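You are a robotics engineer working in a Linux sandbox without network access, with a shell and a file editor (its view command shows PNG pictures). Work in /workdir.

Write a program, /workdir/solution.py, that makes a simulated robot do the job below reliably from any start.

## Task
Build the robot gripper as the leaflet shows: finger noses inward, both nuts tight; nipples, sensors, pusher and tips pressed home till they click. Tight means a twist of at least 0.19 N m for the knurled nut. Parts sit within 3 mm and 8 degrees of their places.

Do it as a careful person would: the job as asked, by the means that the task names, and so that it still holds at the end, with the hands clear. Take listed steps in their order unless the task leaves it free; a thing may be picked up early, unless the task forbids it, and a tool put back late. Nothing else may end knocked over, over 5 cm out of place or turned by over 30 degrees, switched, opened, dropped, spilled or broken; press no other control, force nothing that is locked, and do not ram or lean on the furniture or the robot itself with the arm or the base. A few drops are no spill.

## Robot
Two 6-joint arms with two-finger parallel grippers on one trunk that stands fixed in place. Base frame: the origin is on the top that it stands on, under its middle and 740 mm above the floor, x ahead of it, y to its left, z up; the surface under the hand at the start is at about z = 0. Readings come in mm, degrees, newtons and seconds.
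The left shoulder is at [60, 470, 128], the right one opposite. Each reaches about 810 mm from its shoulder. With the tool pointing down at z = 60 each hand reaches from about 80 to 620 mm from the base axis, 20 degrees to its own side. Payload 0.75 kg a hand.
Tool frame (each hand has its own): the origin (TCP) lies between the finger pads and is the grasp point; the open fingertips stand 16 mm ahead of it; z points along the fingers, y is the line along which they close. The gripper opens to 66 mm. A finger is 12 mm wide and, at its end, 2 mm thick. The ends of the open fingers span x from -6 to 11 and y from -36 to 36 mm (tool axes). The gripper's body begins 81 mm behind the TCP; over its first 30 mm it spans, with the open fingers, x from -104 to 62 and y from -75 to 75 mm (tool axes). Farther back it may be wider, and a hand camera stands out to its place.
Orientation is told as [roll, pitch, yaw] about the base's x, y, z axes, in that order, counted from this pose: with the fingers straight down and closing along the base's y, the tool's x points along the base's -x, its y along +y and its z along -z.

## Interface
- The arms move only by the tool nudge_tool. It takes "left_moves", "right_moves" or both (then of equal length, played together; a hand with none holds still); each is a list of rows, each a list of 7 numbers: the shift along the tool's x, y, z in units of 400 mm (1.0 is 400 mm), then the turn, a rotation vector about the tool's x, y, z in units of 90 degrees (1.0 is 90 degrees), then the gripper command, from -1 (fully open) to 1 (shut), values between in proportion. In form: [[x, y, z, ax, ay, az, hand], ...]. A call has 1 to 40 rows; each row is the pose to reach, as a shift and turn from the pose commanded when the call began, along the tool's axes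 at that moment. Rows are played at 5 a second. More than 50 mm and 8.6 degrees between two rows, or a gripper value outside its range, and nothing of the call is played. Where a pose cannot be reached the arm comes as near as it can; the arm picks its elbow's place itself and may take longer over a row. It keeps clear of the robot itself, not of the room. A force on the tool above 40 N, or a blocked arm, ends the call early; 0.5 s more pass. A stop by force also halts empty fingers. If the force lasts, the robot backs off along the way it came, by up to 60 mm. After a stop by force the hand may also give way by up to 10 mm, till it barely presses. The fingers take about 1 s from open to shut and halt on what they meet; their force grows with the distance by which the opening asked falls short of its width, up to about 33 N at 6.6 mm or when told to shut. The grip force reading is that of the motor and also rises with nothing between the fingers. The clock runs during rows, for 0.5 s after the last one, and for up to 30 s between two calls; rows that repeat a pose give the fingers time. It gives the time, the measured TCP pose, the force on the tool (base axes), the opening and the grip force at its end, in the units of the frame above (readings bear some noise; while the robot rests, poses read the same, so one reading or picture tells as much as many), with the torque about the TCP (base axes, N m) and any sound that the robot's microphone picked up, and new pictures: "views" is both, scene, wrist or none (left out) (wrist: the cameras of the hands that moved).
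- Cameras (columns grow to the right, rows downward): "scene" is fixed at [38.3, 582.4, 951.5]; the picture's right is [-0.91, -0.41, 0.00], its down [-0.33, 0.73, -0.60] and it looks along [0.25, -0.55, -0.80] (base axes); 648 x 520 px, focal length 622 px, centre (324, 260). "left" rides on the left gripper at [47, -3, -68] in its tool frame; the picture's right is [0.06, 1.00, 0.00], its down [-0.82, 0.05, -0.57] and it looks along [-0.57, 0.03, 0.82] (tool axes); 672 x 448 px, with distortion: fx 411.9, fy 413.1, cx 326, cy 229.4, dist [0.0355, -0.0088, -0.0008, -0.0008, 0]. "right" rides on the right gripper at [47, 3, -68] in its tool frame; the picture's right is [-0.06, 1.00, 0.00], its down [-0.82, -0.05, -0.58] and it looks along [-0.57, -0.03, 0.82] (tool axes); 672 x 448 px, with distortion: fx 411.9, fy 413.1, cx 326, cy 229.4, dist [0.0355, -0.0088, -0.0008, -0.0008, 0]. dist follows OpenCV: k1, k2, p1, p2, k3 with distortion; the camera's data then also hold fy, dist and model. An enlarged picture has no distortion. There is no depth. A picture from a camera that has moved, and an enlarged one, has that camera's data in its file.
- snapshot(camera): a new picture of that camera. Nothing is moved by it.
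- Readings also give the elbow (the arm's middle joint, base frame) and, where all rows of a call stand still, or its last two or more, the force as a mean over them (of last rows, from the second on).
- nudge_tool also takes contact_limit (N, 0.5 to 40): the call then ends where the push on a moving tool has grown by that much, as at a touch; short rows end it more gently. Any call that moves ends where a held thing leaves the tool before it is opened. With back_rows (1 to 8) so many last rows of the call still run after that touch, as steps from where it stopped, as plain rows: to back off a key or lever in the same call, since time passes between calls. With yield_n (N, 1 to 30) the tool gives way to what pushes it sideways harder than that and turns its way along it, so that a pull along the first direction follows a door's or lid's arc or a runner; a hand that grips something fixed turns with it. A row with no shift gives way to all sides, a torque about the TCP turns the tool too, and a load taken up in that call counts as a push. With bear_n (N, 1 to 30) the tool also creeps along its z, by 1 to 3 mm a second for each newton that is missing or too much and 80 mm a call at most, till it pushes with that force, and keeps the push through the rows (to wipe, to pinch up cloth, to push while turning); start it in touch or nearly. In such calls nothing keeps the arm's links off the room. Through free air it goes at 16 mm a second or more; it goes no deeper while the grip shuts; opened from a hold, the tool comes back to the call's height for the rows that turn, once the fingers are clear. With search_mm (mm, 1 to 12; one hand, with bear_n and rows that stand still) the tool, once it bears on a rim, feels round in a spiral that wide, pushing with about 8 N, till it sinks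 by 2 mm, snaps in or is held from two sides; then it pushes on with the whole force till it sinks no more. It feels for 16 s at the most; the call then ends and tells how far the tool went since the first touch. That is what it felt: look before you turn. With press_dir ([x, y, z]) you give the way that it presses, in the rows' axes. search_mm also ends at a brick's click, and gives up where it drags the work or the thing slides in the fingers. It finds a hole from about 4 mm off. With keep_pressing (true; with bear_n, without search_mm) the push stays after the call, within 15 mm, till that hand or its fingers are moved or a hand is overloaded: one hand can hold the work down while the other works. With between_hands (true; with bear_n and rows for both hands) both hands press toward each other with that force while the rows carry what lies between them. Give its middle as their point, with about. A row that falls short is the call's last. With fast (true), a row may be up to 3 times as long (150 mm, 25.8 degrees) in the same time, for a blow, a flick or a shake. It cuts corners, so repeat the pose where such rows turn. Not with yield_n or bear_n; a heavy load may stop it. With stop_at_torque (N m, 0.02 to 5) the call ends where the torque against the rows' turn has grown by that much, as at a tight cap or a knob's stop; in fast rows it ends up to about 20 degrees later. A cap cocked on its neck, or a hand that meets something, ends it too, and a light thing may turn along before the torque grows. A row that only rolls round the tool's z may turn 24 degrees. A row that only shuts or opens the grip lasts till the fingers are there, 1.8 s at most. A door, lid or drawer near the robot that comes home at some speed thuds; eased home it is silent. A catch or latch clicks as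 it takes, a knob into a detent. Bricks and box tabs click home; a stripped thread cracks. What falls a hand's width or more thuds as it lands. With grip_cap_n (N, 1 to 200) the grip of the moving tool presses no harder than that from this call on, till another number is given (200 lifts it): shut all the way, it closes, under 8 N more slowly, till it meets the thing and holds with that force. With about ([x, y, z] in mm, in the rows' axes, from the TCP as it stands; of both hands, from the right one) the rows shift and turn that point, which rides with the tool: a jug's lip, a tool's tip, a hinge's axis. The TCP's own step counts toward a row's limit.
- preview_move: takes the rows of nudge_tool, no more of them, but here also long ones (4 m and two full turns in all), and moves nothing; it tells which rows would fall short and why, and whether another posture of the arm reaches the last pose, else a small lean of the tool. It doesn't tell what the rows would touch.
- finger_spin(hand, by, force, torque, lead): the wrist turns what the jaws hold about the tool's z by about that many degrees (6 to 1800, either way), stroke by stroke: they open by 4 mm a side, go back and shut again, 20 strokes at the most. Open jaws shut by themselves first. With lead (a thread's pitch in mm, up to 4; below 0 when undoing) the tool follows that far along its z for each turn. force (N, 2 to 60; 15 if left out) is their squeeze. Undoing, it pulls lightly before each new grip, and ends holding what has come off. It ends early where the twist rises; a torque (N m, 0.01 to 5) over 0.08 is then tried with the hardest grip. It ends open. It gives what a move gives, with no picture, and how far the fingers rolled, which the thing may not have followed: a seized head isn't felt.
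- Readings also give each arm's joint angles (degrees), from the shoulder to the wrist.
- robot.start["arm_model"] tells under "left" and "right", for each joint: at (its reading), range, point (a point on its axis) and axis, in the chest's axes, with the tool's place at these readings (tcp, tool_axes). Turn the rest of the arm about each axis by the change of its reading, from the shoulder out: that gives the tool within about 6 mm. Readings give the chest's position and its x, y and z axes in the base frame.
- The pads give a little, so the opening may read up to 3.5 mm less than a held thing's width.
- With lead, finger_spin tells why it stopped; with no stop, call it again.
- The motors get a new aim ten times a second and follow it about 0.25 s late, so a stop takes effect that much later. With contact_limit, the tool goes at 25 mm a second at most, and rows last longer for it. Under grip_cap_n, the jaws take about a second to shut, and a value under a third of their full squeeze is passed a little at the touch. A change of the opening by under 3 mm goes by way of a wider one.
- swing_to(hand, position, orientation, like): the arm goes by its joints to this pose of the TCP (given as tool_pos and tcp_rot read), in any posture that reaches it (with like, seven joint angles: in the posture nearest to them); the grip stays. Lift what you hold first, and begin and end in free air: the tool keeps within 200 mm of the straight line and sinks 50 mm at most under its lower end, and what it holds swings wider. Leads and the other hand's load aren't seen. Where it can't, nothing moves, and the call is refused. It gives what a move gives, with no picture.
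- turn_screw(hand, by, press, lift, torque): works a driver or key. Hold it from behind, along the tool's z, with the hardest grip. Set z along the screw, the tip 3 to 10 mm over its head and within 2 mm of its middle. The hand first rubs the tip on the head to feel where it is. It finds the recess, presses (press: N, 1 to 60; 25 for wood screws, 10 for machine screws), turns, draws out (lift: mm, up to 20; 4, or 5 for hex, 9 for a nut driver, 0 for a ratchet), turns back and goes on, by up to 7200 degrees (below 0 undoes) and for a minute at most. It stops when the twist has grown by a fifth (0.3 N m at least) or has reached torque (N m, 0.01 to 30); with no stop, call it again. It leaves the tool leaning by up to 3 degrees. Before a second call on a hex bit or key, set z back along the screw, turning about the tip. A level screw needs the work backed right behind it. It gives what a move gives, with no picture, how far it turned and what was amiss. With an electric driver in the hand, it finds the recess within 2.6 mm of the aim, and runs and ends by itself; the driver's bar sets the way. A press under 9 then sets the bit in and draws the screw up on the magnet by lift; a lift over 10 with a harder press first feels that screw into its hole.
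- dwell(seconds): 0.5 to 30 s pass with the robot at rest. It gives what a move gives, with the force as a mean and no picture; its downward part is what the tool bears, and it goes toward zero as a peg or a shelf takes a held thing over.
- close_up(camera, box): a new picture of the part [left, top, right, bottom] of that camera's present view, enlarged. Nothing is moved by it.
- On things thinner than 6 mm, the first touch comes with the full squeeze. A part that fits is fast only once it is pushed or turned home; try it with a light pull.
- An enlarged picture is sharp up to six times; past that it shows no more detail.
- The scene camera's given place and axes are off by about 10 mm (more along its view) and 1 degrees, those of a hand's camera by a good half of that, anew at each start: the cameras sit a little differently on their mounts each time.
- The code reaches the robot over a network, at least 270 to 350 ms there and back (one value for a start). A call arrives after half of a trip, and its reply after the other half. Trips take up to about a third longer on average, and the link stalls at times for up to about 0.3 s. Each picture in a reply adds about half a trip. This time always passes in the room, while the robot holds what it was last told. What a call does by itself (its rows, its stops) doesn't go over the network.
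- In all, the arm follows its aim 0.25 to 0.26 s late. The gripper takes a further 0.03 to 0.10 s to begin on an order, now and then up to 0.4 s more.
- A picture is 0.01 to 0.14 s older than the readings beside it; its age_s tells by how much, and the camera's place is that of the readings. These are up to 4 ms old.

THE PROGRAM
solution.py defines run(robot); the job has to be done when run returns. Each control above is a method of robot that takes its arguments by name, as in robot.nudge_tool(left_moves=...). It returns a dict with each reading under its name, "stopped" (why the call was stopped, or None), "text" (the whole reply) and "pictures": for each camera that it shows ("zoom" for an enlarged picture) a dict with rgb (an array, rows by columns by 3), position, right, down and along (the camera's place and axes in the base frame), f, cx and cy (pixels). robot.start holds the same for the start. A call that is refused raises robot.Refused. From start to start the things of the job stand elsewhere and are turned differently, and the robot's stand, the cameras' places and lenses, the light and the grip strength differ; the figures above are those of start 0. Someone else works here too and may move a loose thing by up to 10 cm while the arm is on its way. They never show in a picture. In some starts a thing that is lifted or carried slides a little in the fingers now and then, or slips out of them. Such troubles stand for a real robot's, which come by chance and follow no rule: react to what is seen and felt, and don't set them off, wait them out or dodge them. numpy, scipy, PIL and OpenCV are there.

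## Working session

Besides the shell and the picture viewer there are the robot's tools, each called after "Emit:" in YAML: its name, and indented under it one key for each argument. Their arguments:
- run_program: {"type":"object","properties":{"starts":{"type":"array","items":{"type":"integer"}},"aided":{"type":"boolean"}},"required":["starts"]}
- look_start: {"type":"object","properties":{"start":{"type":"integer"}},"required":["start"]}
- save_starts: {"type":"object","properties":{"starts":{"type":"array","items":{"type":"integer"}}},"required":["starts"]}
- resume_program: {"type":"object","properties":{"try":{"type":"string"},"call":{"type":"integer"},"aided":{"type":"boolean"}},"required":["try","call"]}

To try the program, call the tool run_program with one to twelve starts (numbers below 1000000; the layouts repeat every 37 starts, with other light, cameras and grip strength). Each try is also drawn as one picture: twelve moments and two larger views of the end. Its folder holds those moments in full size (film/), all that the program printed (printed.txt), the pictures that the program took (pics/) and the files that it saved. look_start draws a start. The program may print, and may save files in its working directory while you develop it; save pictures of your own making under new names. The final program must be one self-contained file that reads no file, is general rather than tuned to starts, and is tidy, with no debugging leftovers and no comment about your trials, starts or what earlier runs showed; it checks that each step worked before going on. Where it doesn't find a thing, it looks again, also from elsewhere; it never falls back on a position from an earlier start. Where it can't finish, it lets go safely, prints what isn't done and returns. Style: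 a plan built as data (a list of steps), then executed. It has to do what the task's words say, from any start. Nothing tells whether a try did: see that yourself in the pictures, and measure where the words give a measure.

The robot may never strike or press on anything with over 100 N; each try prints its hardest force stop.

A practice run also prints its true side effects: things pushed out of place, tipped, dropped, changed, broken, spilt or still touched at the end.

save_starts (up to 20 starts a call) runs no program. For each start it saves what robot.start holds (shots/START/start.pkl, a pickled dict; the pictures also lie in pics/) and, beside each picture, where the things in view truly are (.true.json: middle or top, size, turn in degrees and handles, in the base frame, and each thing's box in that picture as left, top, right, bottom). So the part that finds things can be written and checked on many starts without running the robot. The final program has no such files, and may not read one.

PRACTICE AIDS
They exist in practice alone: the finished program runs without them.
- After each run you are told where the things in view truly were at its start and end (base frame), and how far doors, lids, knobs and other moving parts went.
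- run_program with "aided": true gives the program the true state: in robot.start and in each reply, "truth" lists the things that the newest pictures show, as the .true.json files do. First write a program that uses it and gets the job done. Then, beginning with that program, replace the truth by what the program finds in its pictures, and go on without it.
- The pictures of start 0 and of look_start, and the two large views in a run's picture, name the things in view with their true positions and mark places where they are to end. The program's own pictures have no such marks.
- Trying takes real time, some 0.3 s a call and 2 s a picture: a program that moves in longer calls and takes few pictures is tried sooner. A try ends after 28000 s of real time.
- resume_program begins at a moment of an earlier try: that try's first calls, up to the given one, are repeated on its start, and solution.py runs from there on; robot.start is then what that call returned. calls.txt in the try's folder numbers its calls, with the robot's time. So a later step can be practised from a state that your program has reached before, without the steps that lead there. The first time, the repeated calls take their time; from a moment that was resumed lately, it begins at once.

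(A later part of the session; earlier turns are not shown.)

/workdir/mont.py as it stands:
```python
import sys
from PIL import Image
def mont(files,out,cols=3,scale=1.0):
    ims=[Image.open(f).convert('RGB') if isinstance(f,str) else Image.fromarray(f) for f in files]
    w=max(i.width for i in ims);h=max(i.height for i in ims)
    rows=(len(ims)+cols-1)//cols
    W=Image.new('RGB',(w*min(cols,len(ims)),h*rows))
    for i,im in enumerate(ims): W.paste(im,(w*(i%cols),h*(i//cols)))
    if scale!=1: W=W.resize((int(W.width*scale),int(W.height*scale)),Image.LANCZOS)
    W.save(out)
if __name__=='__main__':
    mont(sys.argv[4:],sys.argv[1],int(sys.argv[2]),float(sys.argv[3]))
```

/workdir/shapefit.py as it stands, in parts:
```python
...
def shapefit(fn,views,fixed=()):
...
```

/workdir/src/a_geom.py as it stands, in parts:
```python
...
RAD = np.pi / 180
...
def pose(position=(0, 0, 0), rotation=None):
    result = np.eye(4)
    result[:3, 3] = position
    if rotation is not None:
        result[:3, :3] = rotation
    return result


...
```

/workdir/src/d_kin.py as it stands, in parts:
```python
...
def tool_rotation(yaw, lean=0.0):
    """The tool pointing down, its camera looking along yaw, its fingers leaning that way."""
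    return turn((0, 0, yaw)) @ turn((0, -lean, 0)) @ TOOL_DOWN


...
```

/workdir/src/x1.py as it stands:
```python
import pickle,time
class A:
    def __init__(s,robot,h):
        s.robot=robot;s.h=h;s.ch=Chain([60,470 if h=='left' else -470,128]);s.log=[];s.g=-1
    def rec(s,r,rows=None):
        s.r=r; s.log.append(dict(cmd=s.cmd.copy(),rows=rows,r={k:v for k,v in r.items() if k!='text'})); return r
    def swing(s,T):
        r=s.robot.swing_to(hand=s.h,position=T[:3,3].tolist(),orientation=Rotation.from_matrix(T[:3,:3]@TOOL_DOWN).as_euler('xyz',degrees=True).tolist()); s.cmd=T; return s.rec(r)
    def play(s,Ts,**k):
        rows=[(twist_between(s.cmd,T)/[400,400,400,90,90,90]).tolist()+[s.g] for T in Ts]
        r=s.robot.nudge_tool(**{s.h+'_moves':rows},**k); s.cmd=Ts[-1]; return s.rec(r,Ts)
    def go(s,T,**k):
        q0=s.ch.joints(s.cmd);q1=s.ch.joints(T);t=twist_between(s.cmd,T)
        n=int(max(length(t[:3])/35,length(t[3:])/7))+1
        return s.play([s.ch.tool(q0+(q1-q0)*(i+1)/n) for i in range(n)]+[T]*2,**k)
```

Emit:
run_program:
  starts: [13,5]

```text
start 13: the program ran to its end; ended at 74 s after 73 calls; force stops 0; side effects: none; picture: runs/007_start13/film.png
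truly, at the start (base frame, mm): gripper flange middle [303.0, 87.0, 37.0], turned -101.0 degrees; dowel pin middle [132.0, 115.0, 15.0], turned -56.0 degrees; dowel pin middle [434.0, -178.0, 15.0], turned -89.0 degrees; orange cushion ring middle [242.0, -47.0, 5.0], turned 36.0 degrees; yellow housing middle [273.0, 342.0, 12.0], turned -94.0 degrees; piston middle [327.0, -92.0, 24.0], turned 158.0 degrees; blue guide plate middle [100.0, 231.0, 7.0], turned -76.0 degrees; jaw slide middle [412.0, 41.0, 18.0], turned 134.0 degrees; jaw slide middle [28.0, -104.0, 18.0], turned 69.0 degrees; black cover plate middle [399.0, 278.0, 5.0], turned -138.0 degrees; gripper finger middle [488.0, -212.0, 24.0], turned 85.0 degrees; gripper finger middle [359.0, -249.0, 24.0], turned -85.0 degrees; brass hose nipple middle [137.0, -127.0, 17.0], turned 143.0 degrees; brass hose nipple middle [245.0, -372.0, 17.0], turned 75.0 degrees; green sensor middle [127.0, 62.0, 18.0], turned -161.0 degrees; green sensor middle [454.0, -313.0, 18.0], turned -8.0 degrees
truly, at the end (base frame, mm): gripper flange middle [303.0, 87.0, 37.0], turned -101.0 degrees; dowel pin middle [132.0, 115.0, 15.0], turned -56.0 degrees; orange cushion ring middle [242.0, -47.0, 5.0], turned 36.0 degrees; yellow housing middle [273.0, 342.0, 12.0], turned -94.0 degrees; piston middle [327.0, -92.0, 24.0], turned 158.0 degrees; blue guide plate middle [100.0, 231.0, 7.0], turned -76.0 degrees; jaw slide middle [412.0, 41.0, 18.0], turned 134.0 degrees; jaw slide middle [28.0, -104.0, 18.0], turned 69.0 degrees; black cover plate middle [399.0, 278.0, 5.0], turned -138.0 degrees; gripper finger middle [488.0, -212.0, 24.0], turned 85.0 degrees; gripper finger middle [359.0, -249.0, 24.0], turned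 -85.0 degrees; brass hose nipple middle [137.0, -127.0, 17.0], turned 143.0 degrees; brass hose nipple middle [245.0, -372.0, 17.0], turned 75.0 degrees; green sensor middle [127.0, 62.0, 18.0], turned -161.0 degrees; green sensor middle [454.0, -313.0, 18.0], turned -8.0 degrees; knurled nut middle [400.0, -102.0, 9.0], turned -39.0 degrees

start 5: the program ran to its end; ended at 76 s after 73 calls; force stops 0; side effects: none; picture: runs/007_start5/film.png
truly, at the start (base frame, mm): gripper flange middle [195.0, 63.0, 37.0], turned 137.0 degrees; dowel pin middle [412.0, -204.0, 15.0], turned 148.0 degrees; dowel pin middle [367.0, 124.0, 15.0], turned -136.0 degrees; orange cushion ring middle [352.0, -282.0, 5.0], turned 155.0 degrees; yellow housing middle [21.0, 262.0, 12.0], turned 154.0 degrees; piston middle [400.0, -118.0, 24.0], turned -25.0 degrees; blue guide plate middle [237.0, 270.0, 7.0], turned -104.0 degrees; jaw slide middle [409.0, -266.0, 18.0], turned -61.0 degrees; jaw slide middle [300.0, -259.0, 18.0], turned -68.0 degrees; black cover plate middle [397.0, 380.0, 5.0], turned -75.0 degrees; gripper finger middle [143.0, -87.0, 24.0], turned -139.0 degrees; gripper finger middle [372.0, -10.0, 24.0], turned -58.0 degrees; brass hose nipple middle [428.0, -345.0, 17.0], turned -19.0 degrees; brass hose nipple middle [167.0, -359.0, 17.0], turned -22.0 degrees; green sensor middle [127.0, -270.0, 18.0], turned -140.0 degrees; green sensor middle [358.0, 50.0, 18.0], turned 93.0 degrees
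truly, at the end (base frame, mm): gripper flange middle [195.0, 63.0, 37.0], turned 137.0 degrees; dowel pin middle [412.0, -204.0, 15.0], turned 148.0 degrees; dowel pin middle [367.0, 124.0, 15.0], turned -136.0 degrees; orange cushion ring middle [352.0, -282.0, 5.0], turned 155.0 degrees; yellow housing middle [21.0, 262.0, 12.0], turned 154.0 degrees; piston middle [400.0, -118.0, 24.0], turned -25.0 degrees; blue guide plate middle [237.0, 270.0, 7.0], turned -104.0 degrees; jaw slide middle [409.0, -266.0, 18.0], turned -61.0 degrees; jaw slide middle [300.0, -259.0, 18.0], turned -68.0 degrees; black cover plate middle [397.0, 380.0, 5.0], turned -75.0 degrees; gripper finger middle [143.0, -87.0, 24.0], turned -139.0 degrees; gripper finger middle [372.0, -10.0, 24.0], turned -58.0 degrees; brass hose nipple middle [428.0, -345.0, 17.0], turned -19.0 degrees; brass hose nipple middle [167.0, -359.0, 17.0], turned -22.0 degrees; green sensor middle [127.0, -270.0, 18.0], turned -140.0 degrees; green sensor middle [358.0, 50.0, 18.0], turned 93.0 degrees
```

```bash
cd /workdir; cat runs/007*/out.txt; python3 mont.py /tmp/a.png 2 1 runs/007*/pics/*zoom.png
```

```text
3 
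 [[  0  -1 -13  -9  -1   1  -1  -1  -1   2   0  -1   0   1  -4   2   0  -6   0   4  -1]
 [  5   2  18   9   5   3   2   2  -1  -3   0  -1   0  10  -5  -6   0   2   0   6   3]
 [ -6  -3 -16 -22 -16  -6  -3  -1   3   8   2   2   2   4  10   9   0  -4   2 -10  -4]
 [  3   0  63   0   0   5   0   0   0  56   0   0   0  -2  22  32   0  10   0  41  10]
 [ -8   1  36  13  11 -15   1  -1  -2 -21  -2  -1  -2  -4  -9  -4   0   4  -2   5   4]
 [  0  -1   1   2  -1   0   9  -1  -1  -4  10  -1   0  11  -7  -2   0  -7   0   0  -2]]
4 
 [[  0  -1  -1  -1  -1  -4  -1  -2   3  -2   0  -1   1   0   0  -2  -1   0   0  -2   0]
 [ -7   2   2   1   1  -3   8  -6   8  -5   8  -1  -2   0   0   2  -1   0   0   5   0]
 [  3  -3  -3   1   2   3 -12   7 -15   8 -12   3   4   0   0  -5   3  -4   2  -2   0]
 [ -1   0   0   3  -1  10  -3   3  -4   3   0   0  -5   0   0   4   0   4   0   2   0]
 [ 46   1   1 -11  39   3  14 -11  58 -13   5  -2  17   0   0  25  -2  27  -2  29   0]
 [  2  -1  -1  -2   1  -4   0  -3   6  -3   0  -1   3   0   0  -2  -1   1   0   0   0]]
5 
 [[  0  -1   0   0  -1  -1  -3   1   0  -2  -1   0  -1   3   0  -1   2   2   0   0  -1]
 [  1   2   0   3   2  -7   3   0   3   1   2   0   2   5   0   2  -5   2   3   0   5]
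 [ -3  -4   1  -5  -4  11  -4   1  -4  -2  -3   0  -3  -4   0  -3   6  -4  -5   0  -7]
 [  2   0   1   0   0   3 -12   2   1  12   0   0   0   1   0   0 -12  -5   0   0  13]
 [ 33   3  -1   2   3 -14 -17  31   1  -6   1   0   1  -2   0   1 -20  22   2   0  -5]
 [  2  -1  10   0  -1  -2  77  -7  10  -3  -1   0  -1  23   0  -1  81   4   0   0  18]]
0 
 [[  1  13  17   9  13   6   9   3  10   7   9   8  21  10   9  21   6   8  10  16   8]
 [  1  -3  -5  -8   4  -6   3  -3  -3  -8  -1  -1   2   0  -1  -3   0  -3  -6  -2   0]
 [ -3   1  10  19  -4   4  -5   1   6  11   2   0 -11  -3   4   4   0   2   9  -1   2]
 [  1   3   0  -2   0   0   0   0   0   3   0   0   0   0  -7   0   0   0   0   0   3]
 [  2  -8  -5  -1   0   2   2   2  -4 -13  -1   1   9   4 -15  -2   0   0  -4   3 -11]
 [ 21  13   7   9  -6   6  -1  -7  10  -4  -1  -2   1   0  -1   1   6  -2   0  -4  -2]]
2 
 [[  0   2   0  -1   4   2  -3   1   1  -1   1   1   6  -2  -2   0   1   2  -1   1   5]
 [ -2   0  -5   7  -7  -6   0  -2   1   5  -9  -2  -3  -4   4  -6  -2   5  -2  -8  -4]
 [ 19   2   8   7  33   3  -2   1  10  15  13   1  34   7   0  21   9  -8  57  15   4]
 [  0 -15   0   4  -3  15  10   0  -3  -3 -12   0  -2  17   7   0 -12  -3   2  -5  -9]
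 [-17  14  -3   8 -16  28   4   1  -1 -11   3   1 -21  12   8 -15   0  13 -23  12  -3]
 [  0  14   0 -11   4  11  -4  -9   2  -1   2   1   6  -4  -2   0   2   2  -1   2   6]]
1 
 [[  1  -1   3   3  -4   1   3  -1  -1  -1  -2   1   0   1   0  -1   0   1   1   0  -6]
 [  1   1  -7   3   6   1  -1  -1  26   4  12   1   1  24   3   0   0  29  -1   0   0]
 [ -3  -4  12  -9   0  -2   3   3  -8   5  -5  -2   7   8  -5   4   1  -5   4   1   6]
 [  0   0  -4   0  14   0  -7   3   1   0   2   0  -4   6   0   3   0  -4   0   0   5]
 [  2   3 -27   6  19   1 -14 -12  54  -9 -17   1 -30  21   2 -13  -2  27  -3  -2 -26]
 [  1  -1   3   3  -5   1   3  -1   0  -1  -3   1   0   2   0  -1   0  -7   1   0  -7]]
```

View /tmp/a.png

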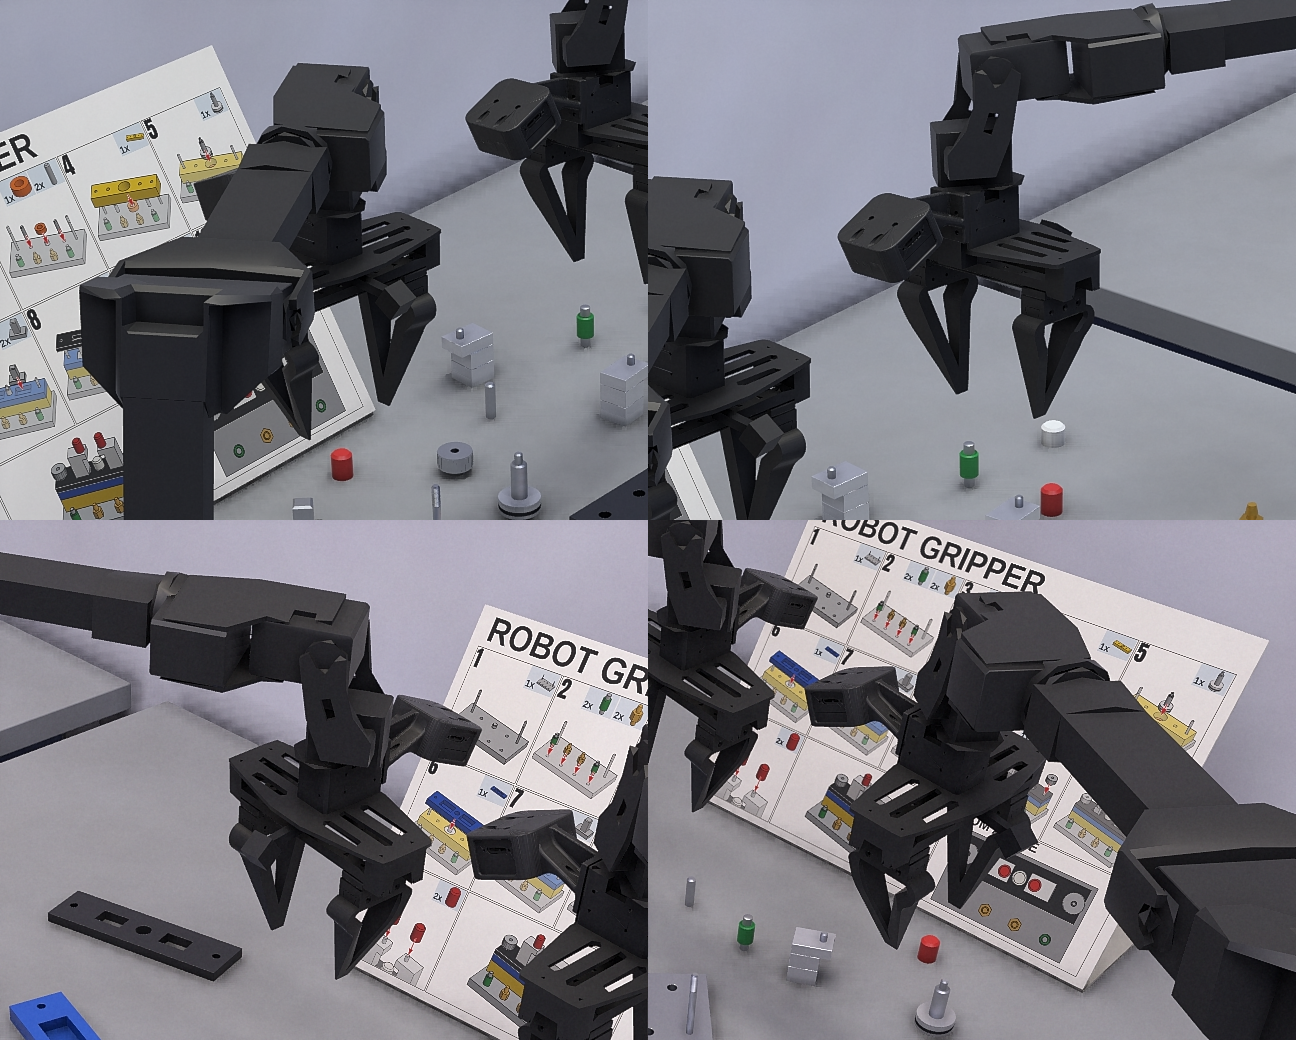

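```bash
cd /workdir
cat src/a_geom.py src/d_kin.py src/x1.py - > solution.py <<'E'
def run(robot):
    t=time.time()
    arms=[A(robot,'left'),A(robot,'right')]
    def P(a,r,az,yaw,z=230):
        s=-1 if a.h=='left' else 1
        return pose([60+r*np.cos(s*az*RAD),a.ch.shoulder[1]+r*np.sin(s*az*RAD),z],tool_rotation(s*(az+yaw)))
    for a in arms: a.swing(P(a,200,10,0))
    for a in arms:
        for v in [(180,10,0),(180,50,0),(180,85,0),(310,80,0),(330,62,0),(330,37,0),(330,10,0),(450,8,0),(450,30,0),(450,50,0),(450,68,0),(480,60,70),(480,48,130),(440,72,-70)]:
            a.swing(P(a,*v)); a.play([a.cmd],views='wrist')
        a.swing(P(a,200,10,0))
    sc=robot.snapshot(camera='scene')
    pickle.dump(({a.h:a.log for a in arms},dict(sc)),open('log.pkl','wb'))
    print(time.time()-t)
E
```

```text
(no output)
```

Emit:
run_program:
  starts: [1,6,7,10,18,19]
  aided: true

```text
start 1: the program ran to its end; ended at 94 s after 61 calls; force stops 0; side effects: none; picture: runs/008_start1/film.png
truly, at the start (base frame, mm): gripper flange middle [364.0, 141.0, 37.0], turned -81.0 degrees; dowel pin middle [224.0, -345.0, 15.0], turned 19.0 degrees; dowel pin middle [507.0, -287.0, 15.0], turned -9.0 degrees; orange cushion ring middle [468.0, 14.0, 5.0], turned 8.0 degrees; yellow housing middle [181.0, 148.0, 12.0], turned 92.0 degrees; piston middle [149.0, -13.0, 24.0], turned -124.0 degrees; blue guide plate middle [400.0, 382.0, 7.0], turned 85.0 degrees; jaw slide middle [449.0, -67.0, 18.0], turned -15.0 degrees; jaw slide middle [309.0, 7.0, 18.0], turned 31.0 degrees; black cover plate middle [233.0, 342.0, 5.0], turned -163.0 degrees; gripper finger middle [339.0, -202.0, 24.0], turned 5.0 degrees; gripper finger middle [468.0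, 160.0, 24.0], turned -161.0 degrees; brass hose nipple middle [580.0, -210.0, 17.0], turned -66.0 degrees; brass hose nipple middle [186.0, -143.0, 17.0], turned -65.0 degrees; green sensor middle [554.0, -116.0, 18.0], turned -51.0 degrees; green sensor middle [255.0, 102.0, 18.0], turned 158.0 degrees
truly, at the end (base frame, mm): gripper flange middle [364.0, 141.0, 37.0], turned -81.0 degrees; dowel pin middle [224.0, -345.0, 15.0], turned 19.0 degrees; dowel pin middle [507.0, -287.0, 15.0], turned -9.0 degrees; orange cushion ring middle [468.0, 14.0, 5.0], turned 8.0 degrees; yellow housing middle [181.0, 148.0, 12.0], turned 92.0 degrees; piston middle [149.0, -13.0, 24.0], turned -124.0 degrees; blue guide plate middle [400.0, 382.0, 7.0], turned 85.0 degrees; jaw slide middle [449.0, -67.0, 18.0], turned -15.0 degrees; jaw slide middle [309.0, 7.0, 18.0], turned 31.0 degrees; black cover plate middle [233.0, 342.0, 5.0], turned -163.0 degrees; gripper finger middle [339.0, -202.0, 24.0], turned 5.0 degrees; gripper finger middle [468.0, 160.0, 24.0], turned -161.0 degrees; brass hose nipple middle [580.0, -210.0, 17.0], turned -66.0 degrees; brass hose nipple middle [186.0, -143.0, 17.0], turned -65.0 degrees; green sensor middle [554.0, -116.0, 18.0], turned -51.0 degrees; green sensor middle [255.0, 102.0, 18.0], turned 158.0 degrees
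67.42638206481934

start 6: the program ran to its end; ended at 90 s after 61 calls; force stops 0; side effects: none; picture: runs/008_start6/film.png
truly, at the start (base frame, mm): gripper flange middle [309.0, 82.0, 37.0], turned -17.0 degrees; dowel pin middle [489.0, -115.0, 15.0], turned -143.0 degrees; dowel pin middle [365.0, -82.0, 15.0], turned -104.0 degrees; orange cushion ring middle [140.0, -310.0, 5.0], turned -83.0 degrees; yellow housing middle [43.0, 278.0, 12.0], turned 44.0 degrees; piston middle [153.0, 46.0, 24.0], turned -102.0 degrees; blue guide plate middle [341.0, 445.0, 7.0], turned 118.0 degrees; jaw slide middle [245.0, -427.0, 18.0], turned 9.0 degrees; jaw slide middle [364.0, -30.0, 18.0], turned 11.0 degrees; black cover plate middle [347.0, 234.0, 5.0], turned 152.0 degrees; gripper finger middle [160.0, -229.0, 24.0], turned -148.0 degrees; gripper finger middle [583.0, -145.0, 24.0], turned 119.0 degrees; brass hose nipple middle [205.0, -300.0, 17.0], turned 136.0 degrees; brass hose nipple middle [451.0, 97.0, 17.0], turned -21.0 degrees; green sensor middle [339.0, -137.0, 18.0], turned 169.0 degrees; green sensor middle [303.0, -43.0, 18.0], turned 160.0 degrees
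truly, at the end (base frame, mm): gripper flange middle [309.0, 82.0, 37.0], turned -17.0 degrees; dowel pin middle [489.0, -115.0, 15.0], turned -143.0 degrees; dowel pin middle [365.0, -82.0, 15.0], turned -104.0 degrees; orange cushion ring middle [140.0, -310.0, 5.0], turned -83.0 degrees; yellow housing middle [43.0, 278.0, 12.0], turned 44.0 degrees; piston middle [153.0, 46.0, 24.0], turned -102.0 degrees; blue guide plate middle [341.0, 445.0, 7.0], turned 118.0 degrees; jaw slide middle [245.0, -427.0, 18.0], turned 9.0 degrees; jaw slide middle [364.0, -30.0, 18.0], turned 11.0 degrees; black cover plate middle [347.0, 234.0, 5.0], turned 152.0 degrees; gripper finger middle [160.0, -229.0, 24.0], turned -148.0 degrees; gripper finger middle [583.0, -145.0, 24.0], turned 119.0 degrees; brass hose nipple middle [205.0, -300.0, 17.0], turned 136.0 degrees; brass hose nipple middle [451.0, 97.0, 17.0], turned -21.0 degrees; green sensor middle [339.0, -137.0, 18.0], turned 169.0 degrees; green sensor middle [303.0, -43.0, 18.0], turned 160.0 degrees
70.53684306144714

start 7: the program ran to its end; ended at 94 s after 61 calls; force stops 0; side effects: none; picture: runs/008_start7/film.png
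truly, at the start (base frame, mm): gripper flange middle [202.0, -85.0, 37.0], turned 124.0 degrees; dowel pin middle [376.0, -20.0, 15.0], turned 171.0 degrees; dowel pin middle [90.0, -359.0, 15.0], turned -82.0 degrees; orange cushion ring middle [279.0, -484.0, 5.0], turned 140.0 degrees; yellow housing middle [138.0, 212.0, 12.0], turned 152.0 degrees; piston middle [432.0, -411.0, 24.0], turned 85.0 degrees; blue guide plate middle [311.0, 157.0, 7.0], turned -100.0 degrees; jaw slide middle [121.0, -241.0, 18.0], turned 88.0 degrees; jaw slide middle [393.0, -86.0, 18.0], turned 168.0 degrees; black cover plate middle [427.0, 123.0, 5.0], turned 62.0 degrees; gripper finger middle [331.0, -71.0, 24.0], turned -100.0 degrees; gripper finger middle [371.0, -311.0, 24.0], turned 21.0 degrees; brass hose nipple middle [627.0, -319.0, 17.0], turned -88.0 degrees; brass hose nipple middle [347.0, -442.0, 17.0], turned 100.0 degrees; green sensor middle [458.0, -307.0, 18.0], turned -49.0 degrees; green sensor middle [237.0, -459.0, 18.0], turned 178.0 degrees
truly, at the end (base frame, mm): gripper flange middle [202.0, -85.0, 37.0], turned 124.0 degrees; dowel pin middle [376.0, -20.0, 15.0], turned 171.0 degrees; dowel pin middle [90.0, -359.0, 15.0], turned -82.0 degrees; orange cushion ring middle [279.0, -484.0, 5.0], turned 140.0 degrees; yellow housing middle [138.0, 212.0, 12.0], turned 152.0 degrees; piston middle [432.0, -411.0, 24.0], turned 85.0 degrees; blue guide plate middle [311.0, 157.0, 7.0], turned -100.0 degrees; jaw slide middle [121.0, -241.0, 18.0], turned 88.0 degrees; jaw slide middle [393.0, -86.0, 18.0], turned 168.0 degrees; black cover plate middle [427.0, 123.0, 5.0], turned 62.0 degrees; gripper finger middle [331.0, -71.0, 24.0], turned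 -100.0 degrees; gripper finger middle [371.0, -311.0, 24.0], turned 21.0 degrees; brass hose nipple middle [627.0, -319.0, 17.0], turned -88.0 degrees; brass hose nipple middle [347.0, -442.0, 17.0], turned 100.0 degrees; green sensor middle [458.0, -307.0, 18.0], turned -49.0 degrees; green sensor middle [237.0, -459.0, 18.0], turned 178.0 degrees
71.37195301055908

start 10: the program ran to its end; ended at 91 s after 61 calls; force stops 0; side effects: none; picture: runs/008_start10/film.png
truly, at the start (base frame, mm): gripper flange middle [197.0, 44.0, 37.0], turned -12.0 degrees; dowel pin middle [343.0, -1.0, 15.0], turned -135.0 degrees; dowel pin middle [171.0, -109.0, 15.0], turned 28.0 degrees; orange cushion ring middle [425.0, -469.0, 5.0], turned -104.0 degrees; yellow housing middle [428.0, -71.0, 12.0], turned 87.0 degrees; piston middle [422.0, -341.0, 24.0], turned 30.0 degrees; blue guide plate middle [55.0, 291.0, 7.0], turned -159.0 degrees; jaw slide middle [376.0, -208.0, 18.0], turned 82.0 degrees; jaw slide middle [248.0, -355.0, 18.0], turned -116.0 degrees; black cover plate middle [277.0, 299.0, 5.0], turned -60.0 degrees; gripper finger middle [184.0, -313.0, 24.0], turned 93.0 degrees; gripper finger middle [165.0, -248.0, 24.0], turned 120.0 degrees; brass hose nipple middle [120.0, -57.0, 17.0], turned -111.0 degrees; brass hose nipple middle [364.0, -413.0, 17.0], turned 5.0 degrees; green sensor middle [76.0, -349.0, 18.0], turned -53.0 degrees; green sensor middle [526.0, -293.0, 18.0], turned 173.0 degrees
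truly, at the end (base frame, mm): gripper flange middle [197.0, 44.0, 37.0], turned -12.0 degrees; dowel pin middle [343.0, -1.0, 15.0], turned -135.0 degrees; dowel pin middle [171.0, -109.0, 15.0], turned 28.0 degrees; orange cushion ring middle [425.0, -469.0, 5.0], turned -104.0 degrees; yellow housing middle [428.0, -71.0, 12.0], turned 87.0 degrees; piston middle [422.0, -341.0, 24.0], turned 30.0 degrees; blue guide plate middle [55.0, 291.0, 7.0], turned -159.0 degrees; jaw slide middle [376.0, -208.0, 18.0], turned 82.0 degrees; jaw slide middle [248.0, -355.0, 18.0], turned -116.0 degrees; black cover plate middle [277.0, 299.0, 5.0], turned -60.0 degrees; gripper finger middle [184.0, -313.0, 24.0], turned 93.0 degrees; gripper finger middle [165.0, -248.0, 24.0], turned 120.0 degrees; brass hose nipple middle [120.0, -57.0, 17.0], turned -111.0 degrees; brass hose nipple middle [364.0, -413.0, 17.0], turned 5.0 degrees; green sensor middle [76.0, -349.0, 18.0], turned -53.0 degrees; green sensor middle [526.0, -293.0, 18.0], turned 173.0 degrees
68.81016731262207

start 18: the program ran to its end; ended at 95 s after 61 calls; force stops 0; side effects: none; picture: runs/008_start18/film.png
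truly, at the start (base frame, mm): gripper flange middle [303.0, -1.0, 37.0], turned -93.0 degrees; dowel pin middle [613.0, -380.0, 15.0], turned -152.0 degrees; orange cushion ring middle [122.0, -71.0, 5.0], turned -88.0 degrees; yellow housing middle [488.0, 393.0, 12.0], turned -139.0 degrees; piston middle [248.0, -427.0, 24.0], turned 80.0 degrees; blue guide plate middle [351.0, 208.0, 7.0], turned -64.0 degrees; jaw slide middle [202.0, 119.0, 18.0], turned -140.0 degrees; jaw slide middle [414.0, -233.0, 18.0], turned -2.0 degrees; black cover plate middle [470.0, 155.0, 5.0], turned 96.0 degrees; gripper finger middle [629.0, -315.0, 24.0], turned 159.0 degrees; gripper finger middle [472.0, -136.0, 24.0], turned 140.0 degrees; brass hose nipple middle [387.0, -110.0, 17.0], turned 53.0 degrees; brass hose nipple middle [327.0, -404.0, 17.0], turned -3.0 degrees; green sensor middle [549.0, -280.0, 18.0], turned -99.0 degrees; green sensor middle [395.0, 75.0, 18.0], turned 44.0 degrees; knurled nut middle [143.0, -345.0, 9.0], turned -166.0 degrees
truly, at the end (base frame, mm): gripper flange middle [303.0, -1.0, 37.0], turned -93.0 degrees; dowel pin middle [613.0, -380.0, 15.0], turned -152.0 degrees; dowel pin middle [189.0, -151.0, 15.0], turned 9.0 degrees; orange cushion ring middle [122.0, -71.0, 5.0], turned -88.0 degrees; yellow housing middle [488.0, 393.0, 12.0], turned -139.0 degrees; piston middle [248.0, -427.0, 24.0], turned 80.0 degrees; blue guide plate middle [351.0, 208.0, 7.0], turned -64.0 degrees; jaw slide middle [202.0, 119.0, 18.0], turned -140.0 degrees; jaw slide middle [414.0, -233.0, 18.0], turned -2.0 degrees; black cover plate middle [470.0, 155.0, 5.0], turned 96.0 degrees; gripper finger middle [629.0, -315.0, 24.0],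 turned 159.0 degrees; gripper finger middle [472.0, -136.0, 24.0], turned 140.0 degrees; brass hose nipple middle [387.0, -110.0, 17.0], turned 53.0 degrees; brass hose nipple middle [327.0, -404.0, 17.0], turned -3.0 degrees; green sensor middle [549.0, -280.0, 18.0], turned -99.0 degrees; green sensor middle [395.0, 75.0, 18.0], turned 44.0 degrees
69.55930137634277

start 19: the program ran to its end; ended at 95 s after 61 calls; force stops 0; side effects: none; picture: runs/008_start19/film.png
truly, at the start (base frame, mm): gripper flange middle [248.0, 96.0, 37.0], turned -92.0 degrees; dowel pin middle [326.0, 224.0, 15.0], turned -102.0 degrees; dowel pin middle [416.0, -255.0, 15.0], turned 9.0 degrees; orange cushion ring middle [83.0, -94.0, 5.0], turned 15.0 degrees; yellow housing middle [98.0, 306.0, 12.0], turned 40.0 degrees; piston middle [93.0, -16.0, 24.0], turned -175.0 degrees; blue guide plate middle [262.0, 294.0, 7.0], turned 103.0 degrees; jaw slide middle [133.0, 97.0, 18.0], turned 3.0 degrees; jaw slide middle [345.0, -87.0, 18.0], turned -169.0 degrees; black cover plate middle [366.0, 341.0, 5.0], turned -96.0 degrees; gripper finger middle [121.0, 167.0, 24.0], turned 166.0 degrees; gripper finger middle [292.0, -55.0, 24.0], turned -79.0 degrees; brass hose nipple middle [249.0, -226.0, 17.0], turned 12.0 degrees; brass hose nipple middle [340.0, -282.0, 17.0], turned 103.0 degrees; green sensor middle [332.0, 168.0, 18.0], turned -4.0 degrees; green sensor middle [169.0, 158.0, 18.0], turned 165.0 degrees
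truly, at the end (base frame, mm): gripper flange middle [248.0, 96.0, 37.0], turned -92.0 degrees; dowel pin middle [326.0, 224.0, 15.0], turned -102.0 degrees; dowel pin middle [416.0, -255.0, 15.0], turned 9.0 degrees; orange cushion ring middle [83.0, -94.0, 5.0], turned 15.0 degrees; yellow housing middle [98.0, 306.0, 12.0], turned 40.0 degrees; piston middle [93.0, -16.0, 24.0], turned -175.0 degrees; blue guide plate middle [262.0, 294.0, 7.0], turned 103.0 degrees; jaw slide middle [133.0, 97.0, 18.0], turned 3.0 degrees; jaw slide middle [345.0, -87.0, 18.0], turned -169.0 degrees; black cover plate middle [366.0, 341.0, 5.0], turned -96.0 degrees; gripper finger middle [121.0, 167.0, 24.0], turned 166.0 degrees; gripper finger middle [292.0, -55.0, 24.0], turned -79.0 degrees; brass hose nipple middle [249.0, -226.0, 17.0], turned 12.0 degrees; brass hose nipple middle [340.0, -282.0, 17.0], turned 103.0 degrees; green sensor middle [332.0, 168.0, 18.0], turned -4.0 degrees; green sensor middle [169.0, 158.0, 18.0], turned 165.0 degrees
72.85034966468811
```

```bash
cd /workdir; python3 mont.py /tmp/a.png 4 0.7 $(ls runs/008_start6/pics/*right.png | tail -14) $(ls runs/008_start6/pics/*left.png | sed -n '3p;10p'); head -20 runs/008_start6/calls.txt | tr '\n' ';'
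```

```text
1 2.4 s swing_to;2 4.1 s swing_to;3 5.2 s swing_to;4 6.2 s nudge_tool;5 8.2 s swing_to;6 9.2 s nudge_tool;7 11.1 s swing_to;8 12.1 s nudge_tool;9 13.7 s swing_to;10 14.7 s nudge_tool;11 16.3 s swing_to;12 17.3 s nudge_tool;13 19.0 s swing_to;14 20.0 s nudge_tool;15 21.8 s swing_to;16 22.8 s nudge_tool;17 24.6 s swing_to;18 25.7 s nudge_tool;19 27.3 s swing_to;20 28.3 s nudge_tool;
```

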